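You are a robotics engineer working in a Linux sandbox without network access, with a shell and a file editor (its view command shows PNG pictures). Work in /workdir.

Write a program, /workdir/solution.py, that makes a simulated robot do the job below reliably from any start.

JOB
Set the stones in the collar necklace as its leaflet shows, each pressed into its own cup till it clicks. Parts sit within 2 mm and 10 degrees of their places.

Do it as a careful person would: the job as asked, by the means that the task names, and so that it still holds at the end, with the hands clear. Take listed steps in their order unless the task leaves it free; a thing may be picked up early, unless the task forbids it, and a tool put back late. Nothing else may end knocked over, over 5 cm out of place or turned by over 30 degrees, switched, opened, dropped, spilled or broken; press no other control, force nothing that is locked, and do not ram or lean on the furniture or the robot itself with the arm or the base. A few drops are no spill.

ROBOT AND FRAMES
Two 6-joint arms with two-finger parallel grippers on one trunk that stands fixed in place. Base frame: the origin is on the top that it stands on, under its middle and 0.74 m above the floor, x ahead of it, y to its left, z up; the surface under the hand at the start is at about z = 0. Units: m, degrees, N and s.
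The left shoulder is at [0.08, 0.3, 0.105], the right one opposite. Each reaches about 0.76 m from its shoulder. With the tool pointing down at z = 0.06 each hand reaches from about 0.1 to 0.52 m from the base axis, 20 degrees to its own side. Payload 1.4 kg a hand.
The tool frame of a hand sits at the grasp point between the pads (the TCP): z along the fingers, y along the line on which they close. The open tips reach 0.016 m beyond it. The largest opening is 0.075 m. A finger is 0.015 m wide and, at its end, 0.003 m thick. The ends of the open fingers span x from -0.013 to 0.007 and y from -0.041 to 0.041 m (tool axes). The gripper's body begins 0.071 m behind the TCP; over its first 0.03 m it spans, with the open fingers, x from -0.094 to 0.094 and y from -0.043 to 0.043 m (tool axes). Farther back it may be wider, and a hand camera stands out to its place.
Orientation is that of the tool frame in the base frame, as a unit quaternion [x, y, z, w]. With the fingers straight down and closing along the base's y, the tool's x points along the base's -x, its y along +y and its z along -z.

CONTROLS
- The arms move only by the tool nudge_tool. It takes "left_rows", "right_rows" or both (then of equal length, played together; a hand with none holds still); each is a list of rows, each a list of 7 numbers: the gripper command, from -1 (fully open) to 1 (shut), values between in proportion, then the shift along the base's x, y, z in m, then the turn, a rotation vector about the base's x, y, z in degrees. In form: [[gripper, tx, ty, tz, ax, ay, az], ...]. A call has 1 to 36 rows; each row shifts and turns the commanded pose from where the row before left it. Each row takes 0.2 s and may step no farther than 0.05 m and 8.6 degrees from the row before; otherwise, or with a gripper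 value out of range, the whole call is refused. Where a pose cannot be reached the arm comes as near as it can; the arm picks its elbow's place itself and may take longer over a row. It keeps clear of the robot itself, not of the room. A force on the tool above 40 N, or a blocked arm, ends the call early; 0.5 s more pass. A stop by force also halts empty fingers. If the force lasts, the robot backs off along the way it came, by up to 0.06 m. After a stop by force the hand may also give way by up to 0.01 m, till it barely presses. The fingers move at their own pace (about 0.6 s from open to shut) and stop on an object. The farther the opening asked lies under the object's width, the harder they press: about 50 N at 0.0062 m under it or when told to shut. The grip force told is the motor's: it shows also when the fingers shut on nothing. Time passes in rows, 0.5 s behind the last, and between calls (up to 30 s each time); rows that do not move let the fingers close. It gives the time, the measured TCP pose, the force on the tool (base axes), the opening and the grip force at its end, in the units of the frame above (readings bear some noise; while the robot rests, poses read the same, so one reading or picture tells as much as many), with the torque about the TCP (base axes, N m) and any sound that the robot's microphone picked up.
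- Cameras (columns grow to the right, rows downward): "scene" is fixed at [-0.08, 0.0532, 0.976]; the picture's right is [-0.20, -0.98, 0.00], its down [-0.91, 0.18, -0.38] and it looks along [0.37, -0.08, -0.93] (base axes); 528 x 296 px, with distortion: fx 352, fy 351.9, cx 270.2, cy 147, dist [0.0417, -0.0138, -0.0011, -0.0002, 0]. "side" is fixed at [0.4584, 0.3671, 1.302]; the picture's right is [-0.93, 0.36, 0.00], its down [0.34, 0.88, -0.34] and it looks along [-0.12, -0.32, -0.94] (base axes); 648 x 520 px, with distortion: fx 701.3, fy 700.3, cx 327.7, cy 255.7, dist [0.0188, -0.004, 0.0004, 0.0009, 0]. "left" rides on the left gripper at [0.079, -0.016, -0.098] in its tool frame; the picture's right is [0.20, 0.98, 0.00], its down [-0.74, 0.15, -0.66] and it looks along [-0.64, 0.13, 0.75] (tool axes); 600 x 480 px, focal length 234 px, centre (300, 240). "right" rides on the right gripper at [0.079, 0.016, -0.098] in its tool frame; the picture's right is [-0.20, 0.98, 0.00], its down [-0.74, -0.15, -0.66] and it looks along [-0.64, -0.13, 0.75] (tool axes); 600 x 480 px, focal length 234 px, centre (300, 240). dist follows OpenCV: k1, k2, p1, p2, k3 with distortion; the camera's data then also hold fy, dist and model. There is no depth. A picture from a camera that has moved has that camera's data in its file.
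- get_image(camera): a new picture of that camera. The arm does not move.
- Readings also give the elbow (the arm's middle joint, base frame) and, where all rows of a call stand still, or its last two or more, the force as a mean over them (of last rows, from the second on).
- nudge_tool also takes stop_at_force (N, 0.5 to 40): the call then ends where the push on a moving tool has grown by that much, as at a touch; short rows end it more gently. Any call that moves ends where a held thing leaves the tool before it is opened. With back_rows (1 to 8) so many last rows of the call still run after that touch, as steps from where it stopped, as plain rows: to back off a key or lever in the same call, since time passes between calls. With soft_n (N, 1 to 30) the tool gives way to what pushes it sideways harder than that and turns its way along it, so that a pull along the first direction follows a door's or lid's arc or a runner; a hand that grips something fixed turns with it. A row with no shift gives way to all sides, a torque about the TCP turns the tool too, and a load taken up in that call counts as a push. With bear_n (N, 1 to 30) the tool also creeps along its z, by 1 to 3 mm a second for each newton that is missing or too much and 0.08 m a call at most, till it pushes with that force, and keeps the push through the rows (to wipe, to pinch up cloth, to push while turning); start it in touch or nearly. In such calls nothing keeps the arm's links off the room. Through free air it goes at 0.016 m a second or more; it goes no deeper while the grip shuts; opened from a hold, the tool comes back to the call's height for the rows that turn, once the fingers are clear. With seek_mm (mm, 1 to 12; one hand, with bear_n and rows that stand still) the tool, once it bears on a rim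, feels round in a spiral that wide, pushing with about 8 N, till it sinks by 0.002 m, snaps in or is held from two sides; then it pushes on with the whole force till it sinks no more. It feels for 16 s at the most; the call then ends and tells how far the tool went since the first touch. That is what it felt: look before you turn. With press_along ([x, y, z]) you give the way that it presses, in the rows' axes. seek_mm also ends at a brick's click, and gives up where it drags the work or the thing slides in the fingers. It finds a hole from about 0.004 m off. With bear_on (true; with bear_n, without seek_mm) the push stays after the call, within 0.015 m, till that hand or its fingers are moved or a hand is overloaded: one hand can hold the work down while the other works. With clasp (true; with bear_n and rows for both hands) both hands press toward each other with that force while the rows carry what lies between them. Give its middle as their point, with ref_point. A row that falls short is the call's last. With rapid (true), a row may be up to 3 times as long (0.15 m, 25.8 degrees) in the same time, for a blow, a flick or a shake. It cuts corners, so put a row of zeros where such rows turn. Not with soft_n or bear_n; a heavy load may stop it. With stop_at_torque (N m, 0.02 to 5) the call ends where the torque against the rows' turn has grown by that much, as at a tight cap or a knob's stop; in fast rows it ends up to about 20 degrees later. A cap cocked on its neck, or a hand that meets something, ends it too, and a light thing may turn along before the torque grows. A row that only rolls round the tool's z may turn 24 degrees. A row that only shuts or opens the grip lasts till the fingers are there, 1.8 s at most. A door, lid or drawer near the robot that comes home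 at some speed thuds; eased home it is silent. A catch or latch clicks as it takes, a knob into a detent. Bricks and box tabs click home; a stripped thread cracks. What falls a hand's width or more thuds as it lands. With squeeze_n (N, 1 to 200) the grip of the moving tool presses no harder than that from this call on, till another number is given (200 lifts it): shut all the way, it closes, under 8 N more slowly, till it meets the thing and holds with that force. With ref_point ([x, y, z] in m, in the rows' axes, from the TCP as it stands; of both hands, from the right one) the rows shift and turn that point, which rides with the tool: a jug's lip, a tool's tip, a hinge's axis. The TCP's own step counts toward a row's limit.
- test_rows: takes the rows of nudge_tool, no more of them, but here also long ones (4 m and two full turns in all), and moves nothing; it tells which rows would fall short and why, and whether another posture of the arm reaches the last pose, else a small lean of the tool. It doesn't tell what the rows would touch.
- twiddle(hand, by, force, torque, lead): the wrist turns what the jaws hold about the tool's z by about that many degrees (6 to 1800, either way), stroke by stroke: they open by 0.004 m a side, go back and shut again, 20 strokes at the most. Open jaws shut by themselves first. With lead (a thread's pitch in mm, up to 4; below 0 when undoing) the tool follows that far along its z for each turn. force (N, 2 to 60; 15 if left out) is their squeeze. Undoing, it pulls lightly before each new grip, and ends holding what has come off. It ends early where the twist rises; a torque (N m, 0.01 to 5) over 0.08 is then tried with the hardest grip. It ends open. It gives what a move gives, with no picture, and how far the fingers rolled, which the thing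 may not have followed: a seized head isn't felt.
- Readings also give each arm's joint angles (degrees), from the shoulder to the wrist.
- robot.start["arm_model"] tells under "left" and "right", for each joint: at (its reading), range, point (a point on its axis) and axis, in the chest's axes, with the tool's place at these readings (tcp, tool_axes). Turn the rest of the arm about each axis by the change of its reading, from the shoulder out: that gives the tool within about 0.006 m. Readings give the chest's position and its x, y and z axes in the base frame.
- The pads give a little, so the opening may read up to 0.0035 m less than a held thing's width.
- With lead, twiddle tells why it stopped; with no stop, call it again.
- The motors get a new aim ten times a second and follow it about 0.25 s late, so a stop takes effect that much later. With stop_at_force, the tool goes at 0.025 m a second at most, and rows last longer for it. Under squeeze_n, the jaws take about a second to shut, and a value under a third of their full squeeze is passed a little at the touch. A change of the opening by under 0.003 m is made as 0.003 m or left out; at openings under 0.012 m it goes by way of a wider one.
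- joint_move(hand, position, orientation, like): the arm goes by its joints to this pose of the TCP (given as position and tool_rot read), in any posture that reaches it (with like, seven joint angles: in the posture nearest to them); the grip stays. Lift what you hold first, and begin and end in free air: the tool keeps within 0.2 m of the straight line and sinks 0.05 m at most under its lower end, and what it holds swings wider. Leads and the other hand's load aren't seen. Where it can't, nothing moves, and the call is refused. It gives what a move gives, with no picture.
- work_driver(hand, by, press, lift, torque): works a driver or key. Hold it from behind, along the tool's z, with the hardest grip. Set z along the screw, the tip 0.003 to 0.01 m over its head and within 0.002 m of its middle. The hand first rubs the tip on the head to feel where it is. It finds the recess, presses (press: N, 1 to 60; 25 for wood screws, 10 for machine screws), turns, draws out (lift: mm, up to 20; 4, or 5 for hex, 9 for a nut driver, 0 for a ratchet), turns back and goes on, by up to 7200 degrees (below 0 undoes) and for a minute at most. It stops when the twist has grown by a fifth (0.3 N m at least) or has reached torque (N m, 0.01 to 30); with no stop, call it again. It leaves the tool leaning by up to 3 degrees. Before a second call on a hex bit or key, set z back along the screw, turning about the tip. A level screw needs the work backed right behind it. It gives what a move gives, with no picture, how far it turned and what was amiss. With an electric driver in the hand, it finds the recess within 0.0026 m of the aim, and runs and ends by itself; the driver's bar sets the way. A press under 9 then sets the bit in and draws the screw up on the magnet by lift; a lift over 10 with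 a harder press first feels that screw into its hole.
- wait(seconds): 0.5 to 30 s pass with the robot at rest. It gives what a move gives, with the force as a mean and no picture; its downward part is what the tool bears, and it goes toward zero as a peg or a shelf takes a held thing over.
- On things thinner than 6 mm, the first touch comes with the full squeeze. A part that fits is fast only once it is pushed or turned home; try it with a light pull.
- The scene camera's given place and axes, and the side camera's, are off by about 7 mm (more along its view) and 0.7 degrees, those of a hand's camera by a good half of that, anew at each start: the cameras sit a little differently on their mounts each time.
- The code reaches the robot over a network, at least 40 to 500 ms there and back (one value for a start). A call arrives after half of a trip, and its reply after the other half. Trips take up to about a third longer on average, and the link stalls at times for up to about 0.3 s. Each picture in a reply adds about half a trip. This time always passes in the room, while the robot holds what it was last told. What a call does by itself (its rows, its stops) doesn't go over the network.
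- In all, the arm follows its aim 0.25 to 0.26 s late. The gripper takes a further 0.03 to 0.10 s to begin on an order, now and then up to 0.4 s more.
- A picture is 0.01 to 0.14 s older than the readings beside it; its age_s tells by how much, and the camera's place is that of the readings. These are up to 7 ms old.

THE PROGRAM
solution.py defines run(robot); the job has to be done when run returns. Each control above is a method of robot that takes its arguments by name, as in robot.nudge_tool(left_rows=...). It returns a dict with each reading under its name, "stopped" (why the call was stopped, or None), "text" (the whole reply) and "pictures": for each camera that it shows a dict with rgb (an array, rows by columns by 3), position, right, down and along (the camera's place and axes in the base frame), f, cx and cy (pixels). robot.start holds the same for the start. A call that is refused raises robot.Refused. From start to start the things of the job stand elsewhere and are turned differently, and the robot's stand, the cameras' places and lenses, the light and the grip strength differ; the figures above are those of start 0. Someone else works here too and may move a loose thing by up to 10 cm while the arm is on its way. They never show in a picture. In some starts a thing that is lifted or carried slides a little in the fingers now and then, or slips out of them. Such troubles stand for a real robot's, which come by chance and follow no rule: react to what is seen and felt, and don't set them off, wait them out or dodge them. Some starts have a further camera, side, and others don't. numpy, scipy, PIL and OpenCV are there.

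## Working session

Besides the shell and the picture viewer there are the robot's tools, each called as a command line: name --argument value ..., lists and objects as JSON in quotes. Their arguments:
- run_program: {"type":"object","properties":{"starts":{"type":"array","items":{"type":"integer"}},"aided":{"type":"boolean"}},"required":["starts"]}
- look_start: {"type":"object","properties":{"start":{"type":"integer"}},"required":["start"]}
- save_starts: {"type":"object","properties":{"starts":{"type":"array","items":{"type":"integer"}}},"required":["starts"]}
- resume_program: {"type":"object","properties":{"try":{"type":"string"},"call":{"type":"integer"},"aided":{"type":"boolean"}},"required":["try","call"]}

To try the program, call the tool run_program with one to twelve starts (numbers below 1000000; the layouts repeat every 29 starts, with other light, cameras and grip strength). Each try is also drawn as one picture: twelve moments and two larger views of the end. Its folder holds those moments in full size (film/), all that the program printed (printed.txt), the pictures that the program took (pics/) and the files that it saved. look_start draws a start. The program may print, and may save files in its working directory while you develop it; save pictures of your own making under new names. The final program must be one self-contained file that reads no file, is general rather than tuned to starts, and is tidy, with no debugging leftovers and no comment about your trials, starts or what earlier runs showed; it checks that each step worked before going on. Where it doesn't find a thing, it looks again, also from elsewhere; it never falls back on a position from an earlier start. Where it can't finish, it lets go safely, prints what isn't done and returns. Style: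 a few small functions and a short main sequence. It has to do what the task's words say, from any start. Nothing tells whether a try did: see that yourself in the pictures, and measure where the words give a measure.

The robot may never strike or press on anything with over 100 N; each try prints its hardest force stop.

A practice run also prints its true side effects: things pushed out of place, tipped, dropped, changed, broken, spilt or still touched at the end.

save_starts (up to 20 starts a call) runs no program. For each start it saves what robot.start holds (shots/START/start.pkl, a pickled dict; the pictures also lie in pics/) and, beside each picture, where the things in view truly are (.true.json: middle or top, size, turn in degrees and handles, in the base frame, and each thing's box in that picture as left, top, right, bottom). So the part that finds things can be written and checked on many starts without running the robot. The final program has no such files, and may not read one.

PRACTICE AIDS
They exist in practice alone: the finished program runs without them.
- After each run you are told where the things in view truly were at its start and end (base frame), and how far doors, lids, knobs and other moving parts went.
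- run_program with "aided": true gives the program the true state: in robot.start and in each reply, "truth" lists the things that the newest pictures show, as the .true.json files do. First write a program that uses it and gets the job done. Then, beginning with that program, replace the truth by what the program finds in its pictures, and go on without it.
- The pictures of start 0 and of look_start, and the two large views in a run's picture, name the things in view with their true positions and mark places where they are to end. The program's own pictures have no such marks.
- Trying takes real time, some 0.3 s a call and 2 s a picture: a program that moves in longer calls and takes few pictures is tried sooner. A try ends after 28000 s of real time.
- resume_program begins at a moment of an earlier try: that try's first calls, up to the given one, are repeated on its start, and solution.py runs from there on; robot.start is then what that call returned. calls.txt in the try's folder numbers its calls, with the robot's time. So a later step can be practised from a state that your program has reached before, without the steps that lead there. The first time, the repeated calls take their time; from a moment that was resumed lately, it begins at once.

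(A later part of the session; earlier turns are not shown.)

View /workdir/tmp/a.png

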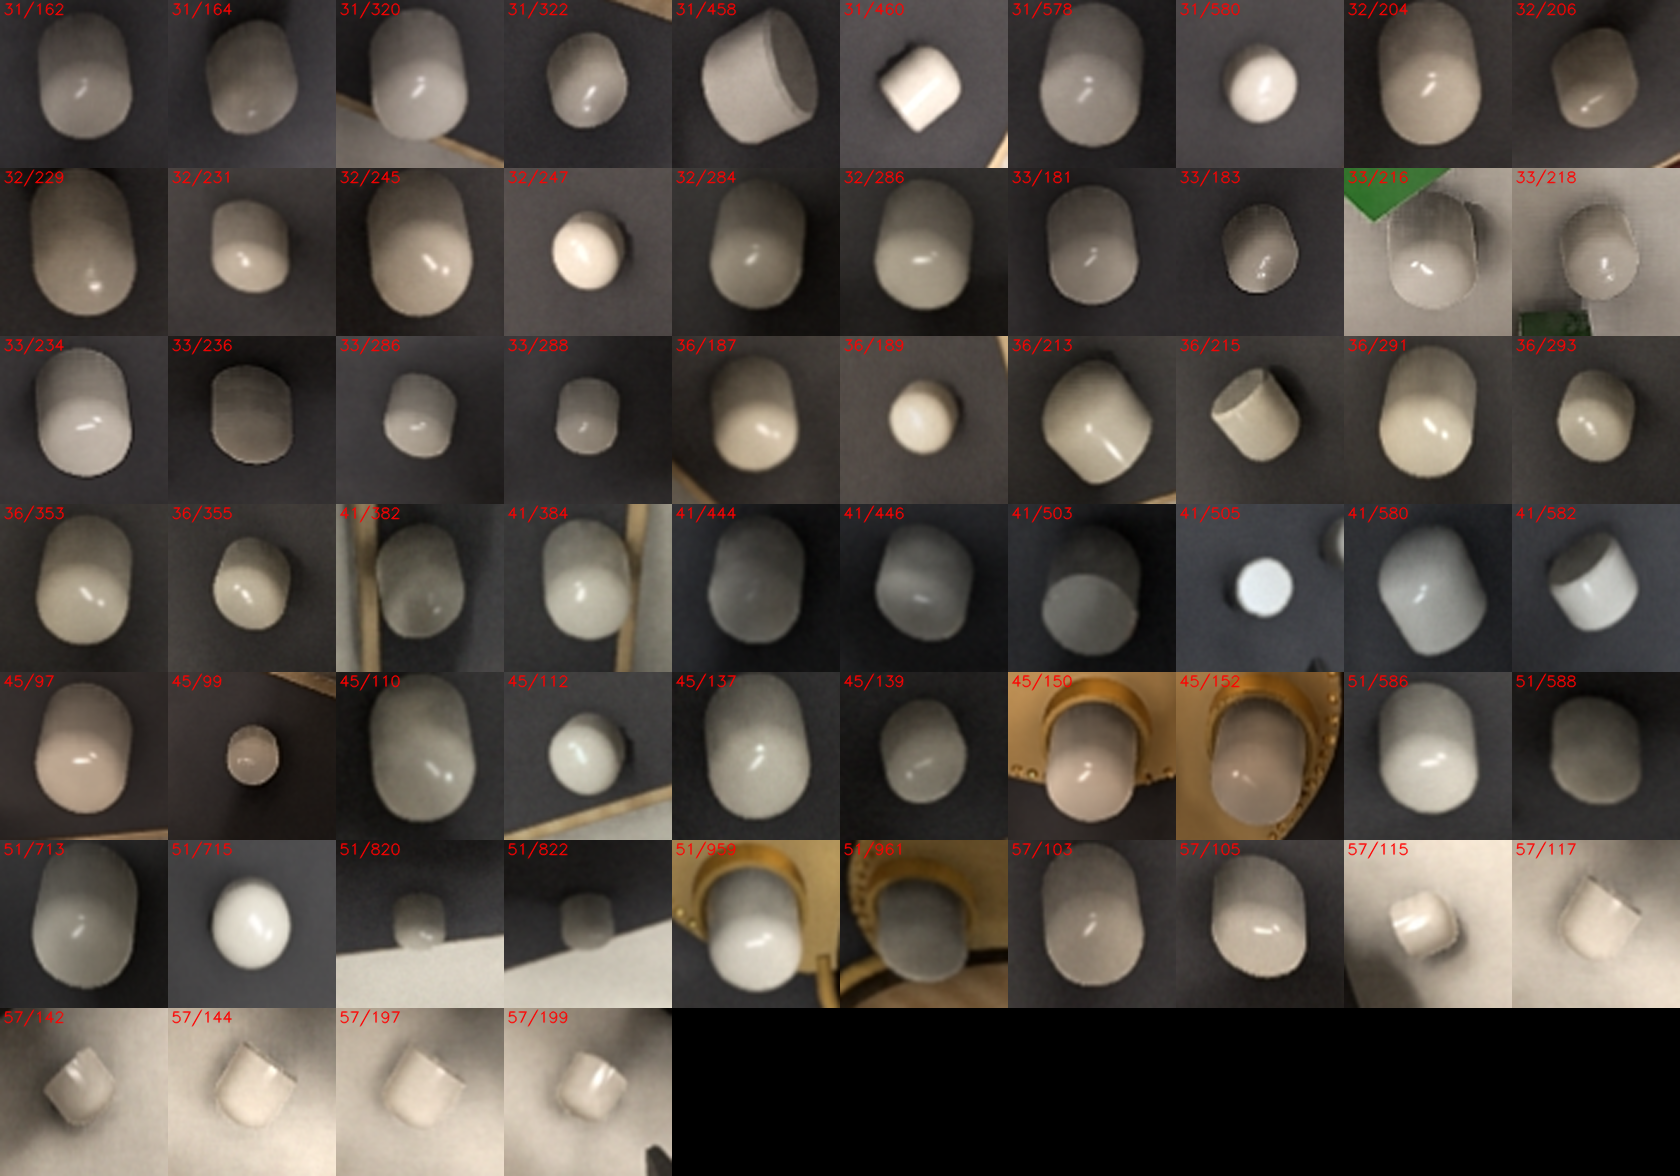

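```bash
cd /workdir && wc -l core.py stones.py survey.py hand.py job.py xdev.py && cat core.py
```

```text
  553 core.py
  226 stones.py
   54 survey.py
  267 hand.py
  350 job.py
  127 xdev.py
 1577 total
import cv2
import numpy as np
from scipy.interpolate import CubicSpline
from scipy.spatial.transform import Rotation

MM = 1e-3
UP = np.array([0.0, 0.0, 1.0])


# ---------------------------------------------------------------- geometry

def rot(vectors):
    vectors = np.asarray(vectors, float)
    return Rotation.from_rotvec(np.nan_to_num(vectors).reshape(-1, 3)).as_matrix().reshape(vectors.shape + (3,))


def frame(R=np.eye(3), p=(0, 0, 0)):
    T = np.zeros(np.broadcast_shapes(np.shape(R)[:-2], np.shape(p)[:-1]) + (4, 4))
    T[..., :3, :3], T[..., :3, 3], T[..., 3, 3] = R, p, 1
    return T


def small(x):
    """The pose given by a shift and a rotation vector."""
    return frame(rot(x[3:6]), x[:3])


def turned(R, vectors):
    return (R @ np.asarray(vectors)[..., None])[..., 0]


def inv(T):
    back = np.swapaxes(T[..., :3, :3], -1, -2)
    return frame(back, -turned(back, T[..., :3, 3]))


def apply(T, points):
    """Points moved by one pose, or a list of points moved by each of many poses."""
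    shift = T[..., None, :3, 3] if T.ndim > 2 else T[:3, 3]
    return np.asarray(points) @ np.swapaxes(T[..., :3, :3], -1, -2) + shift


def gap(A, B):
    """Shift and rotation vector that lead from pose B to pose A."""
    return np.r_[A[:3, 3] - B[:3, 3], Rotation.from_matrix(A[:3, :3] @ B[:3, :3].T).as_rotvec()]


def moved(T, shift=(0, 0, 0), turn=(0, 0, 0)):
    return frame(rot(turn) @ T[..., :3, :3], T[..., :3, 3] + shift)


def dot(a, b):
    return np.einsum('...i,...i', a, b)


def length(v):
    return np.sqrt(dot(v, v))


def swing(axis, a, b):
    """The angle about an axis that leads from a to b."""
    return np.arctan2(dot(axis, np.cross(a, b)), dot(a, b) - dot(axis, a) * dot(axis, b))


def unit(v):
    return v / np.maximum(np.linalg.norm(v, axis=-1, keepdims=True), 1e-12)


def angle(a, b):
    return np.degrees(np.arccos(np.clip(dot(unit(a), unit(b)), -1, 1)))


def circle(degrees):
    a = np.radians(degrees)
    return np.stack([np.cos(a), np.sin(a)], -1)


def at_height(points, z):
    return np.c_[points, np.broadcast_to(z, len(points))]


def combinations(*values):
    return [grid.ravel() for grid in np.meshgrid(*values, indexing='ij')]


def spun(degrees):
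    return rot(np.radians(degrees)[..., None] * UP)


def pointing(p, yaw, tilt=0.0):
    """A tool pose, fingers down; tilt swings them toward the heading yaw, away from the camera."""
    R = spun(yaw) @ rot(np.radians(tilt)[..., None] * [0, -1, 0])
    return frame(R @ np.diag([-1.0, 1.0, -1.0]), p)


# ---------------------------------------------------------------- the kit
# Poses are in the board's frame: origin on the table under its middle, x toward the leaflet.

BOARD_HALF = np.array([140, 260]) * MM
MAT_HALF = BOARD_HALF - 4.2 * MM
MAT_Z, BOARD_Z, PLATE_Z, RIM_Z = np.array([10, 10.6, 13.45, 17.15]) * MM
NECK = np.array([62 * MM, 0.0])
DISC_RADIUS = 58.4 * MM
PLATE_MIDDLE = np.array([-27 * MM, 0.0])
PLATE_RADII = np.array([88.94, 88.22, 86.68, 85.07, 84.07, 84.17, 85.37,
                        87.54, 90.43, 93.81, 97.5, 101.43, 105.47]) * MM      # every 10 degrees

# The leaflet's steps: colour, and the cup's distance and bearing from the neck's middle.
LEAFLET = [
    [('teal', 78, 0), ('red', 78, 23), ('red', 78, -23), ('teal', 78, 46), ('teal', 78, -46),
     ('white', 78, 69), ('white', 78, -69)],
    [('purple', 116, 19), ('purple', 116, -19), ('green', 114, 38), ('green', 114, -38)],
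    [('pink', 161, 0), ('blue', 115, 0)],
]
CUT = dict(white='round', teal='round', red='round', green='square', purple='square', blue='oval', pink='drop')


def cup_place(distance, bearing):
    return NECK - distance * MM * circle(-bearing)


def girdle(cut):
    """Points along a stone's outline as it sits in its cup, and their outward normals."""
    if cut == 'round':
        normals = circle(np.arange(0, 360, 15))
        return 8 * MM * normals, normals
    if cut == 'oval':
        ring = circle(np.arange(0, 360, 11.25))
        return ring * [15 * MM, 11 * MM], unit(ring / [15, 11])
    if cut == 'square':
        normals = circle(np.repeat([45, 135, 225, 315], 5))
        along = np.tile(np.linspace(-5, 5, 5), 4)[:, None] * normals[:, ::-1] * [-1, 1]
        return (8.5 * normals + along) * MM, normals
    normals = circle(np.r_[[60] * 4, np.linspace(60, 300, 17), [300] * 4])
    along = np.r_[-12, -9, -6, -3, [0] * 17, 3, 6, 9, 12][:, None] * normals[:, ::-1] * [-1, 1]
    return (9.5 * normals + along) * MM, normals


def plate_outline():
    knots = np.arange(-120, 121, 10)
    radius = CubicSpline(knots, np.r_[PLATE_RADII[:0:-1], PLATE_RADII])
    bearings = np.arange(-118, 119, 2)
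    points = PLATE_MIDDLE - radius(bearings)[:, None] * circle(bearings)
    return points, unit(np.gradient(points, axis=0)[:, ::-1] * [1, -1])


def kit_edges():
    """Edges of board and collar: point, way toward the dark side, facing, dark band's height, on the collar?"""
    parts = []

    def add(points, z, darker, facing=0, band=0.0, on_collar=1):
        darker = np.broadcast_to(darker, points.shape)
        parts.append(np.c_[at_height(points, z), at_height(darker, 0), [[facing, band, on_collar]] * len(points)])

    for colour, *place in sum(LEAFLET, []):
        points, normals = girdle(CUT[colour])
        inner = cup_place(*place) + points + 0.27 * MM * normals
        add(inner, PLATE_Z, normals, -1, 3 * MM)
        add(inner + 2 * MM * normals, PLATE_Z, -normals, -1, 4 * MM)
        add(inner + 2 * MM * normals, RIM_Z, normals, 1, 4 * MM)
    points, normals = plate_outline()
    add(points, PLATE_Z, normals)
    normals = circle(np.linspace(110, 250, 40))
    add(NECK + DISC_RADIUS * normals, RIM_Z, normals, on_collar=0)
    for normal, count in (([1, 0], 70), ([-1, 0], 70), ([0, 1], 40), ([0, -1], 40)):
        along = np.linspace(-0.95, 0.95, count)[:, None] * np.abs(normal[::-1])
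        add((normal + along) * MAT_HALF, MAT_Z, -np.array(normal), on_collar=0)
    return np.vstack(parts)


EDGES = kit_edges()


# ---------------------------------------------------------------- pictures

FOCAL, CENTRE, SIZE = 234.0, np.array([299.5, 239.5]), np.array([600, 480])


def project(camera, points):
    """Pixels of points in a hand camera at the given pose."""
    local = apply(inv(camera), points)
    return local[..., :2] / np.maximum(local[..., 2:], 0.01) * FOCAL + CENTRE


def sample(image, pixels):
    u, v = pixels[..., 0].astype(np.float32), pixels[..., 1].astype(np.float32)
    return cv2.remap(image, u, v, cv2.INTER_CUBIC, borderMode=cv2.BORDER_REPLICATE)


def in_view(hidden, pixels, border=4):
    inside = ((pixels >= border) & (pixels < SIZE - border)).all(-1)
    u, v = np.moveaxis(np.clip(pixels, 0, SIZE - 1).astype(int), -1, 0)
    return inside & (hidden[v, u] == 0)


def find_steps(image, pixels, normals, reach):
    """How far along each normal the image falls most steeply, and by what share of its brightness."""
    if not len(pixels):
        return np.zeros(0), np.zeros(0)
    t = np.arange(-reach - 1, reach + 1.01, 0.5)
    line = pixels[:, None] + t[None, :, None] * normals[:, None]
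    profile = sum(sample(image, line + k * normals[:, None, ::-1] * [1, -1]) for k in (-1, 0, 1)) / 3
    fall = profile[:, :-2] - profile[:, 2:]
    k, i = np.argmax(fall[:, 1:-1], 1) + 1, np.arange(len(pixels))
    a, b, c = fall[i, k - 1], fall[i, k], fall[i, k + 1]
    offset = t[k + 1] + 0.5 * np.clip(0.5 * (a - c) / np.minimum(a - 2 * b + c, -1e-6), -0.5, 0.5)
    return offset, np.where((b >= a) & (b >= c), b, 0) / (np.abs(profile[i, k + 1]) + 10)


def picture_pose(picture):
    R = np.array([picture['right'], picture['down'], picture['along']]).T
    return frame(Rotation.from_matrix(R).as_matrix(), picture['position'])


def from_above(picture, points):
    """The colours that any camera's picture shows at base-frame points; zero outside it."""
    local = apply(inv(picture_pose(picture)), points)
    ray = local[..., :2] / np.maximum(local[..., 2:], 1e-3)
    ray *= 1 + picture.get('dist', [0])[0] * (ray ** 2).sum(-1, keepdims=True)
    u, v = np.moveaxis(ray * picture['f'] + [picture['cx'], picture['cy']], -1, 0).astype(np.float32)
    return cv2.remap(cv2.blur(picture['rgb'], (3, 3)), u, v, cv2.INTER_LINEAR).astype(np.float32)


def find_board(pictures):
    """The board's rough pose in the base frame: where a gold patch lies amid a dark oblong."""
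    cell = 4 * MM
    grid = np.stack(np.meshgrid(np.arange(-0.05, 0.8, cell), np.arange(-0.7, 0.7, cell), [MAT_Z], indexing='ij'), -1)
    grid, gold, dark = grid[:, :, 0], 0, 0
    for picture in pictures:
        rgb = from_above(picture, grid)
        level = rgb.mean(2) / np.percentile(picture['rgb'].mean(2), 90)
        warmth = (rgb[..., 0] - rgb[..., 2]) / (rgb.sum(2) + 1)
        gold = gold + ((warmth > 0.14) & (level > 0.45)).astype(np.float32)
        dark = dark + ((warmth < 0.1) & (level > 0.05) & (level < 0.5)).astype(np.float32)
    offsets = np.stack(np.meshgrid(*[np.arange(-80, 81) * cell] * 2, indexing='ij'), -1)
    best = (-np.inf, None)
    for yaw in np.radians(np.arange(-30, 31, 2)):
        local = offsets @ rot(yaw * UP)[:2, :2]
        collar = (np.linalg.norm(local - PLATE_MIDDLE, axis=2) < 0.088) | (np.linalg.norm(local - NECK, axis=2) < 0.06)
        board = (np.abs(local) < MAT_HALF).all(2)
        around = (np.abs(local) < MAT_HALF + 0.025).all(2) & ~board
        mat = board & ~collar
        score = (cv2.filter2D(gold, -1, 3 * collar - mat.astype(np.float32))
                 + cv2.filter2D(dark, -1, mat.astype(np.float32) - collar - 2 * around))
        k = np.unravel_index(np.argmax(score), score.shape)
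        if score[k] > best[0]:
            best = (score[k], frame(rot(yaw * UP), grid[k] * [1, 1, 0]))
    return best[1]


# ---------------------------------------------------------------- an arm's joints

JOINTS = [0, 1, 3, 4, 5, 6]
SQUARED = np.radians([0, 25, 75, 80, 90, 0])


class Chain:
    """An arm's nominal kinematics in the base frame: a turret, three parallel joints, a side joint and a roll."""

    def __init__(self, start, side):
        model, chest = start['arm_model'][side], np.array(start['chest position'])
        self.first = self.home = np.radians(model['at'])[JOINTS]
        self.limits = np.radians(model['range'])[JOINTS]
        self.points = np.array(model['point'])[JOINTS] + chest
        self.axes = unit(np.array(model['axis'])[JOINTS])
        self.tool = frame(Rotation.from_matrix(np.array(model['tool_axes']).T).as_matrix(), model['tcp'] + chest)
        self.tool, self.points, self.axes = self.links(SQUARED)
        self.home = SQUARED
        self.wrist = self.points[5] + self.axes[5] * dot(self.points[4] - self.points[5], self.axes[5])

    def links(self, q):
        """The tool's pose, and a point and direction of each joint's axis."""
        R, p, points, axes = np.eye(3), np.zeros(3), [], []
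        for j in range(6):
            axes.append(turned(R, self.axes[j]) + 0 * q[..., :1])
            points.append(turned(R, self.points[j]) + p + 0 * q[..., :1])
            R = R @ rot(self.axes[j] * (q - self.home)[..., j, None])
            p = points[j] - turned(R, self.points[j])
        return frame(R, p) @ self.tool, np.stack(points, -2), np.stack(axes, -2)

    def pose(self, q):
        return self.links(q)[0]

    def solve(self, target):
        """The joint angles that give the target; NaN where it is out of reach."""
        (turret, across, _, _, side, roll), (foot, shoulder, elbow, knuckle) = self.axes, self.points[:4]
        motion = target @ inv(self.tool)
        wrist = turned(motion[..., :3, :3], self.wrist) + motion[..., :3, 3]
        q0 = swing(turret, self.wrist - foot, wrist - foot)
        back = rot(-q0[..., None] * turret)
        R, wrist = back @ motion[..., :3, :3], foot + turned(back, wrist - foot)
        pitch = swing(across, roll, turned(R, roll))
        pitched = rot(pitch[..., None] * across)
        R = np.swapaxes(pitched, -1, -2) @ R
        q4 = swing(side, roll, turned(R, roll))
        q5 = swing(roll, side, turned(rot(-q4[..., None] * side) @ R, side))
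        span = wrist + turned(pitched, knuckle - self.wrist) - shoulder
        upper, fore = elbow - shoulder, knuckle - elbow
        bend = (dot(span, span) - dot(upper, upper) - dot(fore, fore)) / (2 * length(upper) * length(fore))
        q2 = np.arccos(np.where(np.abs(bend) < 0.985, bend, np.nan)) - swing(across, upper, fore)
        q1 = swing(across, upper + turned(rot(q2[..., None] * across), fore), span)
        return self.home + np.stack([q0, q1, q2, pitch - q1 - q2, q4, q5], -1)

    def margin(self, q):
        """Degrees to the nearest joint limit."""
        return np.nan_to_num(np.degrees(np.minimum(q - self.limits[:, 0], self.limits[:, 1] - q).min(-1)), nan=-99)

    def slopes(self, q):
        """How far each joint moves the TCP per radian."""
        pose, points, axes = self.links(q)
        return np.cross(axes, pose[..., None, :3, 3] - points)

    def levers(self, q):
        """The lever arms of the hand's weight about the joints."""
        pose, points, axes = self.links(q)
        return np.cross(apply(pose, [[-0.04, 0, -0.11]]) - points, axes)[..., 2]


# ---------------------------------------------------------------- where a hand truly is

BASE, OFFSET, SAG, MOUNT, PLAY, COLLAR = (slice(0, 6), slice(6, 12), slice(12, 18), slice(18, 24),
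                                          slice(24, 30), slice(30, 33))
PLAY_SPREAD = np.radians([0.2, 0.12, 0.12, 0.18, 0.18, 0.12])
PRIOR_SPREAD = np.r_[0.008, 0.008, 0.002, np.radians([0.15, 0.15, 1.5]), np.radians([1.5] * 6),
                     np.radians([0.1, 2, 2, 8, 8, 0.1]), [4 * MM] * 3, np.radians([0.5] * 3),
                     PLAY_SPREAD, 0.3 * MM, 0.3 * MM, np.radians(0.2)]
JOLT_SPREAD = np.r_[MM, MM, 0, 0, 0, 0.003, np.zeros(24), MM, MM, 0.01]      # board and collar are loose
# A finger's tip, kink and root in the tool frame, from the pad's plane: inner front, outer front, inner back corner.
FINGER = np.array([[[6.2, -0.2, 15.38], [6.2, 2.68, 15.38], [-5.37, -0.26, 15.38]],
                   [[6.2, 0.8, -11.73], [6.21, 7.47, -11.73], [-29.55, 0.86, -11.73]],
                   [[6.5, 2.9, -45.0], [6.54, 21.21, -45.0], [-60.56, 3.23, -45.0]]]) * MM


def finger(side, opening):
    return (FINGER + [0, opening / 2, 0]) * [1, side, 1]


def finger_edges(mount, opening):
    """Points on the fingers' outline in the tool frame, and their image normals toward the dark."""
    points, normals = [], []
    for side in (1, -1):
        tip, kink, root = finger(side, opening)
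        lines = [(tip[1], kink[1], 10), (kink[1], root[1], 12), (tip[0], tip[1], 3)]
        if side * mount[1, 3] < opening / 2 - 4 * MM:
            lines += [(kink[2], tip[2], 8), (root[2], kink[2], 10)]
        for a, b, count in lines:
            t = np.linspace(0.15, 0.85, count) if count > 3 else np.full(count, 0.5)
            way = unit(np.diff(project(mount, np.array([a, b])), axis=0))
            points.append(a + t[:, None] * (b - a))
            normals.append(np.repeat(way[:, ::-1] * [-side, side], count, 0))
    return np.vstack(points), np.vstack(normals)


class Calibration:
    """Learns from pictures how an arm's readings relate to the board: a Kalman filter over edge offsets."""

    def __init__(self, chain, board, mount):
        self.chain, self.nominal_base, self.nominal_mount = chain, inv(board), mount
        self.x, self.P = np.zeros(len(PRIOR_SPREAD)), np.diag(PRIOR_SPREAD ** 2)
        self.lever_at_home = chain.levers(chain.home)

    def slack(self, q, x):
        return x[OFFSET] + x[SAG] * (self.chain.levers(q) - self.lever_at_home) + x[PLAY]

    def base(self, x):
        return small(x[BASE]) @ self.nominal_base

    def tool(self, q, x):
        return self.base(x) @ self.chain.pose(q + self.slack(q, x))

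    def mount(self, x):
        return self.nominal_mount @ small(x[MOUNT])

    def camera(self, q, x):
        return self.tool(q, x) @ self.mount(x)

    @staticmethod
    def collar(x):
        return frame(rot(x[COLLAR][2] * UP), np.r_[x[COLLAR][:2], 0])

    def joints(self, target):
        """The readings at which the tool is truly at the target."""
        q = self.chain.solve(inv(self.base(self.x)) @ target)
        return q - self.slack(q - self.slack(q, self.x), self.x)

    def slopes(self, pose, x):
        """How a pose that depends on the state changes with it, in the pose's own axes."""
        back = inv(pose(x))
        return np.array([gap(back @ pose(x + 1e-6 * e), np.eye(4)) / 1e-6 for e in np.eye(len(x))]).T

    def update(self, measure, P, reach, noise):
        """Fits the state to what measure(x, reach) finds, narrowing the search. Gives the state and its spread."""
        x, weight = self.x.copy(), np.linalg.inv(P)
        for reach in [r for r in (24, 16, 10, 6, 4) if r < reach] + [2.5, 2, 1.5]:
            offsets, J = measure(x, reach)
            scale, step = max(reach / 4, 0.4), np.zeros_like(x)
            for _ in range(6):
                w = 1 / (1 + ((offsets - J @ step) / scale) ** 2) / (noise * scale) ** 2
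                H = weight + J.T * w @ J
                step = np.linalg.solve(H, J.T * w @ offsets - weight @ (x - self.x))
            x += step
        return x, np.linalg.inv(H), np.abs(offsets - J @ step)

    def see_fingers(self, grey, opening):
        """Fits the camera's place on the hand to the fingers' outline. Tells whether that worked."""
        shades = 100 * np.log(grey / 20 + 1)

        def measure(x, reach):
            mount = self.mount(x)
            points, normals = finger_edges(mount, opening)
            offsets, falls = find_steps(shades if reach > 4 else grey, project(mount, points), normals, reach)
            J = pixel_slopes(mount, points, normals) @ self.slopes(self.mount, x)
            return offsets[falls > 0.12], J[falls > 0.12]

        x, P, errors = self.update(measure, self.P, 25 if self.P[MOUNT, MOUNT][0, 0] > 4e-6 else 7, 1.5)
        if (errors < 0.5).sum() < 35:
            return False
        self.x, self.P = x, P
        return True

    def see_kit(self, grey, hidden, q, loaded=False):
        """Fits the pose of this picture. Gives the state for it and the number of edge points that agree."""
        slopes = [self.slopes(lambda x: self.camera(q, x), self.x),
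                  self.slopes(lambda x: inv(self.collar(x)) @ self.camera(q, x), self.x)]

        def edges(x, reach):
            camera = self.camera(q, x)
            for on_collar, pose in enumerate((camera, inv(self.collar(x)) @ camera)):
                points, normals = visible_edges(EDGES[EDGES[:, 8] == on_collar], pose, hidden, reach)
                yield project(pose, points), normals, pixel_slopes(pose, points, normals) @ slopes[on_collar]

        def measure(x, reach):
            pixels, normals, J = (np.concatenate(part) for part in zip(*edges(x, reach)))
            offsets, falls = find_steps(grey, pixels, normals, reach)
            return offsets[falls > 0.1], J[falls > 0.1]

        J = np.vstack([part[2] for part in edges(self.x, 1.5)])
        for jolt in (0.1, 1, 4) if len(J) > 120 else (0.1,) if len(J) > 15 else ():
            P = self.P + np.diag((jolt * JOLT_SPREAD) ** 2)
            P[PLAY, PLAY] = np.diag((PLAY_SPREAD * (6 if loaded else 1)) ** 2)
            x, fitted, errors = self.update(measure, P, 2 + 4 * np.sqrt(np.median(dot(J @ P, J))), 1.5)
            agreeing = int((errors < 0.4).sum())
            if agreeing > 0.55 * len(J) and (x - self.x) @ np.linalg.solve(P, x - self.x) < 40:
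                if not loaded:
                    self.x, self.P = x.copy(), fitted
                    self.x[PLAY], self.P[PLAY, :], self.P[:, PLAY] = 0, 0, 0
                    self.P[PLAY, PLAY] = np.diag(PLAY_SPREAD ** 2)
                return x, agreeing
        return self.x.copy(), 0


def pixel_slopes(camera, points, normals):
    """How far the points' pixels move along the normals per shift and turn of the camera."""
    local = apply(inv(camera), points)
    depth = local[..., 2:]
    pull = FOCAL / depth * np.concatenate([normals, -dot(normals, local[..., :2])[..., None] / depth], -1)
    return np.concatenate([-pull, np.cross(pull, local)], -1)


def visible_edges(edges, camera, hidden, reach):
    """The edge points worth seeking in this view, and their image normals toward the dark."""
    points, darker, facing, band, on_collar = edges[:, :3], edges[:, 3:6], *edges[:, 6:].T
    pixels, sight = project(camera, points), camera[:3, 3] - points
    normals = unit(project(camera, points + 1e-4 * np.cross(darker, UP)) - pixels)[:, ::-1] * [1, -1]
    normals *= np.sign(((project(camera, points + 1e-4 * darker) - pixels) * normals).sum(1))[:, None]
    toward = (sight * darker).sum(1)
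    width = np.abs(((project(camera, points + band[:, None] * UP) - pixels) * normals).sum(1))
    wall = (facing * toward > 0) & (width > 2) & (reach < 3)
    outline = (facing == 0) & ((toward < 0) | (on_collar == 0) | (reach > 2))
    use = (wall | outline) & in_view(hidden, pixels) & (unit(sight)[:, 2] > 0.38) & (sight @ camera[:3, 2] < -0.03)
    return points[use], normals[use]


def covered(camera, solids, grow):
    """The pixels that convex solids cover."""
    mask = np.zeros(SIZE[::-1], np.uint8)
    for corners in solids:
        cv2.fillConvexPoly(mask, cv2.convexHull(np.rint(project(camera, corners)).astype(np.int32)), 1)
    return cv2.dilate(mask, cv2.getStructuringElement(cv2.MORPH_ELLIPSE, (2 * grow + 1,) * 2))


def hand_mask(mount, opening, grow=3):
    """The pixels that the gripper covers in its own camera."""
    parts = [np.array([[x, y, z] for x in (-0.09, 0.008) for y in (-0.068, 0.068) for z in (-0.06, -0.1)])]
    for side in (1, -1):
        tip, kink, root = finger(side, opening)
        parts += [np.r_[tip, kink], np.r_[kink, root, root + [0, side * 0.007, -0.02]]]
    return covered(mount, parts, grow)


def read_pose(reply, side):
    return frame(Rotation.from_quat(reply[side + '_tool_rot']).as_matrix(), reply[side + '_position'])


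# ---------------------------------------------------------------- room to move

LEAFLET_FOOT, LEAFLET_FACE = np.array([0.172, 0, 0]), np.array([-0.81, 0, 0.587])
BASKET = np.array([0, -0.55, 0]), np.array([0.25, 0.13, 0.09])
PINS = np.array([[-27, 99], [-27, -99]]) * MM
ARM_FEET = np.array([[0.06, 0.3, 0], [0.06, -0.3, 0]])
BODY = np.array([[x, y, z] for x in (-0.094, -0.05, 0) for y in (-0.043, 0, 0.043) for z in (-0.071, -0.101)]
                + [[x, y, z] for x in (0.05, 0.094) for y in (-0.03, 0.03) for z in (-0.071, -0.101, -0.125)]
                + [[x, y, z] for x in (-0.03, 0.015) for y in (-0.068, 0.068) for z in (-0.09, -0.13)])


def solid(*excess):
    """Distance to a solid, from how far a point lies beyond each pair of its faces."""
    return np.sqrt(sum(np.maximum(part, 0) ** 2 for part in excess)) + np.minimum(np.max(excess, 0), 0)


def box_distance(points, middle, half):
    return solid(*np.moveaxis(np.abs(points - middle) - half, -1, 0))


def post_distance(points, middle, radius, height):
    return solid(length(points[..., :2] - middle[:2]) - radius, points[..., 2] - height)


def plate_radius(points):
    x, y = np.moveaxis(points[..., :2] - PLATE_MIDDLE, -1, 0)
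    return np.interp(np.degrees(np.arctan2(np.abs(y), -x)), np.arange(0, 121, 10), PLATE_RADII, right=0)


def ground_distance(points, plate_z=PLATE_Z):
    """Distance to the table and to the board with the collar, taken as a flat plate."""
    return np.min([points[..., 2], box_distance(points, 0, np.r_[BOARD_HALF, BOARD_Z]),
                   post_distance(points, PLATE_MIDDLE, plate_radius(points), plate_z),
                   post_distance(points, NECK, DISC_RADIUS, RIM_Z)], 0)


def fixture_distance(points, board):
    """Distance to the leaflet, the basket, the camera's pole, the collar's holders and the arms' feet."""
    based = apply(board, points)
    return np.min([(points - LEAFLET_FOOT) @ LEAFLET_FACE, box_distance(points, *BASKET),
                   post_distance(based, np.zeros(2), 0.05, 1), post_distance(points, NECK, DISC_RADIUS, 0.02)]
                  + [post_distance(points, pin, 0.004, 0.025) for pin in PINS]
                  + [post_distance(based, foot, 0.04, 0.15) for foot in ARM_FEET]
                  + [box_distance(based, foot, [0.04, 0.1, 0.015]) for foot in ARM_FEET], 0)


def hand_skin():
    """Points on the shut hand in the tool frame, how they move as it opens, and the room that each is to have."""
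    points, spread = [BODY], [0 * BODY]
    for side in (1, -1):
        tip, kink, root = finger(side, 0)
        for inner, outer, back in np.r_[np.linspace(tip, kink, 6), np.linspace(kink, root, 3)[1:]]:
            points += [np.linspace(inner, back, 3), np.linspace(outer, back + [0, side * 3 * MM, 0], 3)]
            spread += [[[0, side / 2, 0]] * 6]
    points = np.vstack(points)
    return points, np.vstack(spread), 1.2 * MM + 0.07 * length(points[:, ::2] - FINGER[0, :, ::2].mean(0))


HAND, HAND_SPREAD, HAND_ROOM = hand_skin()
```

```bash
cd /workdir && cat stones.py survey.py
```

```text
from core import *
from scipy.linalg import block_diag

# ---------------------------------------------------------------- stones

HUE = dict(red=-35, pink=-57, purple=-117, blue=-164, teal=152, green=91)
SPINS = dict(round=[0], square=[15, 45, 75], oval=range(0, 180, 30), drop=range(0, 360, 30))
COMPASS = circle(np.arange(0, 360, 10))
MIDDLE = {cut: np.array([2 * (cut == 'drop'), 0, 7]) * MM for cut in SPINS}


def shape(cut, dense=False):
    """Points on a stone, ring by ring from base to crown; the origin is where the cup's middle will be."""
    ring = girdle(cut)[0] * (0.98 if cut in ('oval', 'drop') else 1)
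    if cut == 'square':
        ring = np.r_[ring[:dense * len(ring):2], 12 * MM * circle([0, 90, 180, 270])]
    if cut == 'drop':
        ring = np.r_[ring, [[18.8 * MM, 0]]]
    rings = [(1, 0), (1, 10.2), (0.64, 13.9)] if cut == 'square' else [(1, 0), (1, 10.8), (0.85, 12.8), (0.5, 14.2), (0.2, 14.9)]
    rings += [(0.3, 0), (0.65, 0), (1, 3.5), (1, 7)] * dense
    return np.vstack([at_height(MIDDLE[cut][:2] + share * (ring - MIDDLE[cut][:2]), z * MM) for share, z in rings])


SHAPE, SKIN = ({cut: shape(cut, dense) for cut in SPINS} for dense in (False, True))


def tints(rgb):
    """Log brightness, and two colour axes with the picture's cast taken out."""
    r, g, b = cv2.split(np.log(cv2.GaussianBlur(rgb.astype(np.float32), (0, 0), 0.6) + 12))
    tint = cv2.merge([(r - b) * 0.707, (2 * g - r - b) * 0.408])
    some = tint[::6, ::6].reshape(-1, 2)
    some = some[some[:, 0] < np.percentile(some[:, 0], 30) + 0.15]
    return cv2.GaussianBlur(rgb.mean(2, dtype=np.float32), (0, 0), 0.5), tint - np.median(some, 0)


def outlines(cut, poses, camera, count=44):
    """Points evenly spaced along the outline that each pose would show, and their outward image normals."""
    corners = apply(poses, SHAPE[cut])
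    pixels = project(camera, corners)
    order = np.argmax(pixels @ COMPASS.T, 1)[:, np.r_[:len(COMPASS), 0]]
    each = np.arange(len(poses))[:, None]
    corners, sides = corners[each, order], np.diff(pixels[each, order], axis=1)
    ends = np.cumsum(length(sides), 1)
    along = (np.arange(count) + 0.5) / count * ends[:, -1:]
    k = (ends[:, None] < along[..., None]).sum(2)
    back = (ends[each, k] - along) / length(sides[each, k])
    points = corners[each, k + 1] + back[..., None] * (corners[each, k] - corners[each, k + 1])
    return points, unit(sides[each, k])[..., ::-1] * [1, -1]


def unhidden(view, points):
    """Which points neither the hand nor the board and collar hide."""
    sight = unit(view.camera[:3, 3] - points)
    clear = [ground_distance(points + t * MM * sight, RIM_Z) > -MM for t in (2, 5, 9, 14)]
    return np.all(clear, 0) & in_view(view.hidden, project(view.camera, points))


def layers(view, colour):
    """Brightness, and how much each pixel has of the colour."""
    tint = view.tint @ circle(HUE[colour]) if colour in HUE else -length(view.tint)
    return cv2.merge([view.light, tint.astype(np.float32)])


def edginess(fall, level, colour):
    """How much a fall in the layers looks like the stone's outline, from 0 to 1."""
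    light, tint = np.abs(fall[..., 0]) / (level + 20), np.maximum(fall[..., 1], 0)
    if colour in HUE:
        return 0.5 * light / (light + 0.15) + 0.5 * tint / (tint + 0.07)
    return (light + tint) / (light + tint + 0.07)


def seek_outline(image, colour, pixels, normals, reach):
    """How far along each normal the outline lies, and how plain it is."""
    t = np.arange(-reach - 1.25, reach + 1.26, 0.5)
    line = pixels[..., None, :] + t[:, None] * normals[..., None, :]
    beside = normals[..., None, ::-1] * [1, -1]
    profile = sum(sample(image, (line + k * beside).reshape(-1, len(t), 2)) for k in (-1, 0, 1)) / 3
    strength, t = edginess(profile[:, :-3] - profile[:, 3:], profile[..., :1].mean(1), colour), t[:-3] + 0.75
    peak = (strength[:, 1:-1] >= strength[:, :-2]) & (strength[:, 1:-1] >= strength[:, 2:])
    k, i = np.argmax(peak * strength[:, 1:-1] * (1 - 0.3 * (t[1:-1] / reach) ** 2), 1) + 1, np.arange(len(peak))
    a, b, c = strength[i, k - 1], strength[i, k], strength[i, k + 1]
    offset = t[k] + 0.5 * np.clip(0.5 * (a - c) / np.minimum(a - 2 * b + c, -1e-6), -0.5, 0.5)
    return offset.reshape(pixels.shape[:-1]), (b * peak[i, k - 1]).reshape(pixels.shape[:-1])


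def resting(cut, poses):
    """The stone's points nearest the ground: their gaps to it, its normals there, and weights."""
    points = apply(poses, SKIN[cut])
    gaps = ground_distance(points)
    normals = np.stack([ground_distance(points + 1e-4 * e) - gaps for e in np.eye(3)], -1) / 1e-4
    near = np.exp((gaps.min(1, keepdims=True) - gaps) / (0.5 * MM))
    return points, gaps, normals, near / near.sum(1, keepdims=True)


def align(colour, poses, views, spread, axes=np.eye(3), grounded=False):
    """Draws each pose onto the outlines in the views. Gives the poses and how well each then fits."""
    cut, images = CUT[colour], [layers(view, colour) for view in views]
    weight = block_diag(*[axes / np.square(part) @ axes.T for part in spread],
                        *[np.eye(2) / view.doubt ** 2 for view in views])
    x, middles = np.zeros((len(poses), len(weight))), apply(poses, [MIDDLE[cut]])

    def slopes(points, pull):
        J = np.zeros(points.shape[:2] + (len(weight),))
        J[..., :3], J[..., 3:6] = pull, np.cross(points - middles - x[:, None, :3], pull)
        return J

    for reach in (4, 3, 3, 2, 2, 1.5, 1.5, 1.5):
        now = frame(rot(x[:, 3:6]) @ poses[:, :3, :3], middles[:, 0] + x[:, :3]) @ frame(p=-MIDDLE[cut])
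        found = []
        for k, (view, image) in enumerate(zip(views, images)):
            points, normals = outlines(cut, now, view.camera)
            shift = slice(6 + 2 * k, 8 + 2 * k)
            offset, strength = seek_outline(image, colour, project(view.camera, points) + x[:, None, shift], normals, reach)
            J = slopes(points, -pixel_slopes(view.camera, points, normals)[..., :3] @ view.camera[:3, :3].T)
            J[..., shift] = normals
            found.append((offset, strength, unhidden(view, points), J))
        offset, strength, seen, J = (np.concatenate(part, 1) for part in zip(*found))
        fit = seen * strength / (1 + (offset / max(reach / 2.5, 0.7)) ** 2)
        points, gaps, normals, near = resting(cut, now)
        hold = grounded * near / (0.25 * MM) ** 2
        J, offset = np.concatenate([J, slopes(points, normals)], 1), np.c_[offset, -gaps]
        JW = np.swapaxes(J, 1, 2) * np.c_[3 * fit, hold][:, None]
        x += np.linalg.solve(JW @ J + weight, JW @ offset[..., None] - weight @ x[..., None])[..., 0]
    strain = dot(x @ weight, x) + grounded * (gaps.min(1) / (0.3 * MM)) ** 2
    return now, (fit.sum(1) - 0.2 * strain) / (seen.sum(1) + 10)


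def ground_height(points):
    on_board = (np.abs(points[..., :2]) < BOARD_HALF).all(-1)
    return np.max([on_board * BOARD_Z, (length(points[..., :2] - PLATE_MIDDLE) < plate_radius(points)) * PLATE_Z,
                   (length(points[..., :2] - NECK) < DISC_RADIUS) * RIM_Z], 0)


def attitudes(cut):
    """Orientations that cover all the ways in which a stone can lie."""
    found = []
    for tilt in np.linspace(0, 180, 9):
        flat = tilt in (0, 180)
        for spin in [0] if flat else SPINS[cut]:
            for yaw in range(0, dict(round=1, square=90, oval=180, drop=360)[cut] if flat else 360, 18):
                found.append([yaw, tilt, spin])
    return Rotation.from_euler('ZYZ', found, degrees=True).as_matrix()


def edge_maps(view, colour, centre, half):
    """For each compass direction, how much like the outline the surroundings of each pixel look."""
    image = layers(view, colour)
    grid = np.stack(np.meshgrid(*[np.arange(-half, half + 1)] * 2), -1) + centre
    level, maps = cv2.blur(sample(image, grid)[..., 0], (7, 7)), []
    for normal in COMPASS[::2]:
        fall = sample(image, grid - 0.75 * normal) - sample(image, grid + 0.75 * normal)
        along = sample(image, grid - 0.75 * normal[::-1] * [1, -1]) - sample(image, grid + 0.75 * normal[::-1] * [1, -1])
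        strength = edginess(fall, level, colour) - 0.5 * edginess(np.abs(along), level, colour)
        maps.append(cv2.GaussianBlur(cv2.dilate(strength.astype(np.float32), np.ones((3, 3))), (0, 0), 0.8))
    return np.array(maps)


def likely_poses(colour, place, views, reach, count=16):
    """The poses near a place whose outlines best meet the edges in the views."""
    cut, half = CUT[colour], 70
    poses = frame(attitudes(cut), place * [1, 1, 0]) @ frame(p=-MIDDLE[cut])
    heights = ground_height(place + at_height(0.016 * COMPASS, 0))
    heights = np.r_[heights, [RIM_Z + 2 * MM] * int(heights.max() > BOARD_Z)]
    poses[:, 2, 3] += heights.min() - apply(poses, SHAPE[cut])[..., 2].min(1)
    steps = np.arange(-reach, reach + MM, 1.5 * MM)
    shifts = np.stack(np.meshgrid(steps, steps, np.arange(0, np.ptp(heights) + MM, 2 * MM)), -1).reshape(-1, 3)
    score = np.zeros((len(poses), len(shifts)))
    for view in views:
        centre = project(view.camera, place)
        maps = edge_maps(view, colour, centre, half)
        points, normals = outlines(cut, poses, view.camera, 28)
        way = np.rint(np.degrees(np.arctan2(normals[..., 1], normals[..., 0])) / 20).astype(int) % len(maps)
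        u, v = np.moveaxis(np.rint(project(view.camera, points) - centre).astype(int) + half, -1, 0)
        du, dv = np.rint(project(view.camera, place + shifts) - centre).astype(int).T
        index = np.ravel_multi_index((way, v, u), maps.shape, 'clip')
        for k, step in enumerate(dv * maps.shape[2] + du):
            score[:, k] += maps.take(index + step, mode='clip').mean(1)
    tilts = np.rint(np.degrees(np.arccos(np.clip(poses[:, 2, 2], -1, 1))))
    rank = np.argsort(-score.max(1))
    best = np.unique(np.r_[rank[:count], rank[np.unique(tilts[rank], return_index=True)[1]]])
    return moved(poses[best], shifts[score[best].argmax(1)])


def fit_stone(colour, place, views, reach=6 * MM):
    """The pose in which a stone rests near a place, how well the views bear it out, and its lead on other attitudes."""
    on_collar = ground_height(place + at_height(0.01 * COMPASS, 0)).max() > BOARD_Z
    poses, scores = align(colour, likely_poses(colour, place, views, reach), views, (3 * MM, 0.25), grounded=not on_collar)
    best = poses[scores.argmax()]
    return best, scores.max(), scores.max() - scores[angle(poses[:, :3, 2], best[:3, 2]) > 25].max(initial=0)


def likeness(light, tint, colour):
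    """How much pixels look like a stone of this colour, from 0 to 1."""
    if colour not in HUE:
        return np.clip((0.16 - length(tint)) / 0.06, 0, 1) * np.clip((light - 0.4) / 0.15, 0, 1)
    along, across = tint @ circle(HUE[colour]), np.abs(tint @ circle(HUE[colour] + 90))
    least, most = dict(red=(0.45, 9), pink=(0.14, 0.52)).get(colour, (0.18, 9))
    return np.clip(np.minimum(np.minimum(along - least, most - along), 0.33 * along - across) / 0.05, 0, 1)


def colour_match(colour, pose, views):
    """The share of a stone in this pose that shows its colour."""
    shares = []
    for view in views:
        v, u = np.nonzero(covered(view.camera, [apply(pose, SHAPE[CUT[colour]])], 0) > view.hidden)
        shares += [likeness(view.light[v, u] / view.white, view.tint[v, u], colour).mean()] if len(v) else []
    return np.median(shares or [0])


class Stone:
    def __init__(self, colour, pose):
        self.colour, self.cut, self.pose = colour, CUT[colour], pose

    def corners(self):
        return apply(self.pose, SHAPE[self.cut])

    def middle(self):
        return apply(self.pose, MIDDLE[self.cut])

    def tilt(self):
        return angle(self.pose[:3, 2], UP)

    def post(self):
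        """The upright cylinder around it: middle, radius and top."""
        middle, radius = cv2.minEnclosingCircle(np.float32(self.corners()[:, :2] / MM))
        return np.array(middle) * MM, (radius + 0.5) * MM, self.corners()[:, 2].max()
from stones import *

# ---------------------------------------------------------------- finding the stones

CELL = 2 * MM
AREA = np.stack(np.meshgrid(np.arange(-0.36, 0.2, CELL), np.arange(-0.5, 0.5, CELL), [0], indexing='ij'), -1)[:, :, 0]
AREA[..., 2] = ground_height(AREA) + 7.5 * MM


def roundness(light):
    """How much of a stone-sized ring of edges surrounds each cell."""
    dx, dy = np.gradient(np.log(np.maximum(light, 0) + 0.1))
    edges = (dx + 1j * dy) ** 2 / (dx ** 2 + dy ** 2 + 0.025 ** 2)
    offsets = (np.arange(-8, 9)[:, None] + 1j * np.arange(-8, 9)) * CELL
    ring = np.exp(-((np.abs(offsets) - 8 * MM) / (3 * MM)) ** 2)
    radial = ring * np.exp(2j * np.angle(offsets))
    around = cv2.filter2D(edges.real, -1, radial.real) + cv2.filter2D(edges.imag, -1, radial.imag)
    straight = np.hypot(cv2.filter2D(edges.real, -1, ring), cv2.filter2D(edges.imag, -1, ring))
    return (around - 0.7 * straight) / ring.sum()


def evidence(colour, views):
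    """A map of how much the views suggest a stone of this colour in each cell."""
    total, weights = np.zeros(AREA.shape[:2]), 0.05
    for view in views:
        local, pixels = apply(inv(view.camera), AREA), project(view.camera, AREA)
        seen = in_view(view.hidden, pixels) & (local[..., 2] > 0.03)
        weight = cv2.erode(np.uint8(seen), np.ones((9, 9))) * (0.25 / length(local)) ** 4
        light = sample(view.light, pixels) / view.white
        alike = cv2.GaussianBlur(likeness(light, sample(view.tint, pixels), colour), (0, 0), 2)
        total += weight * (alike if colour in HUE else 4 * alike * roundness(light))
        weights += weight
    return total / weights


def find_stones(colour, count, views, board, taken, doubted):
    """Up to so many stones of a colour that the views show, apart from the places taken; doubted places rank lower."""
    hints, found = evidence(colour, views) * (fixture_distance(AREA, board) > 0), []
    for place in taken:
        hints[length(AREA[..., :2] - place[:2]) < 15 * MM] = 0
    for _ in range(count + (1 if colour in HUE else 8)):
        cell = np.unravel_index(np.argmax(hints), hints.shape)
        place, hint = AREA[cell], hints[cell]
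        hints[length(AREA[..., :2] - place[:2]) < 22 * MM] = 0
        near = [view for view in views if in_view(view.hidden, project(view.camera, place), 15)]
        near = sorted(near, key=lambda view: length(view.camera[:3, 3] - place))[:4]
        if hint > 0.15 and near:
            pose, score, _ = fit_stone(colour, place, near, 12 * MM)
            stone = Stone(colour, pose)
            if all(length((stone.middle() - other)[:2]) > 12 * MM for other in taken) and score > 0.25:
                doubts = sum(length((stone.middle() - other)[:2]) < 15 * MM for other in doubted)
                found.append((score + 0.2 * min(hint, 1) + 0.3 * colour_match(colour, pose, near) - 0.15 * doubts, stone))
                taken = [*taken, stone.middle()]
    return [stone for _, stone in sorted(found, key=lambda pair: -pair[0])[:count]]
```

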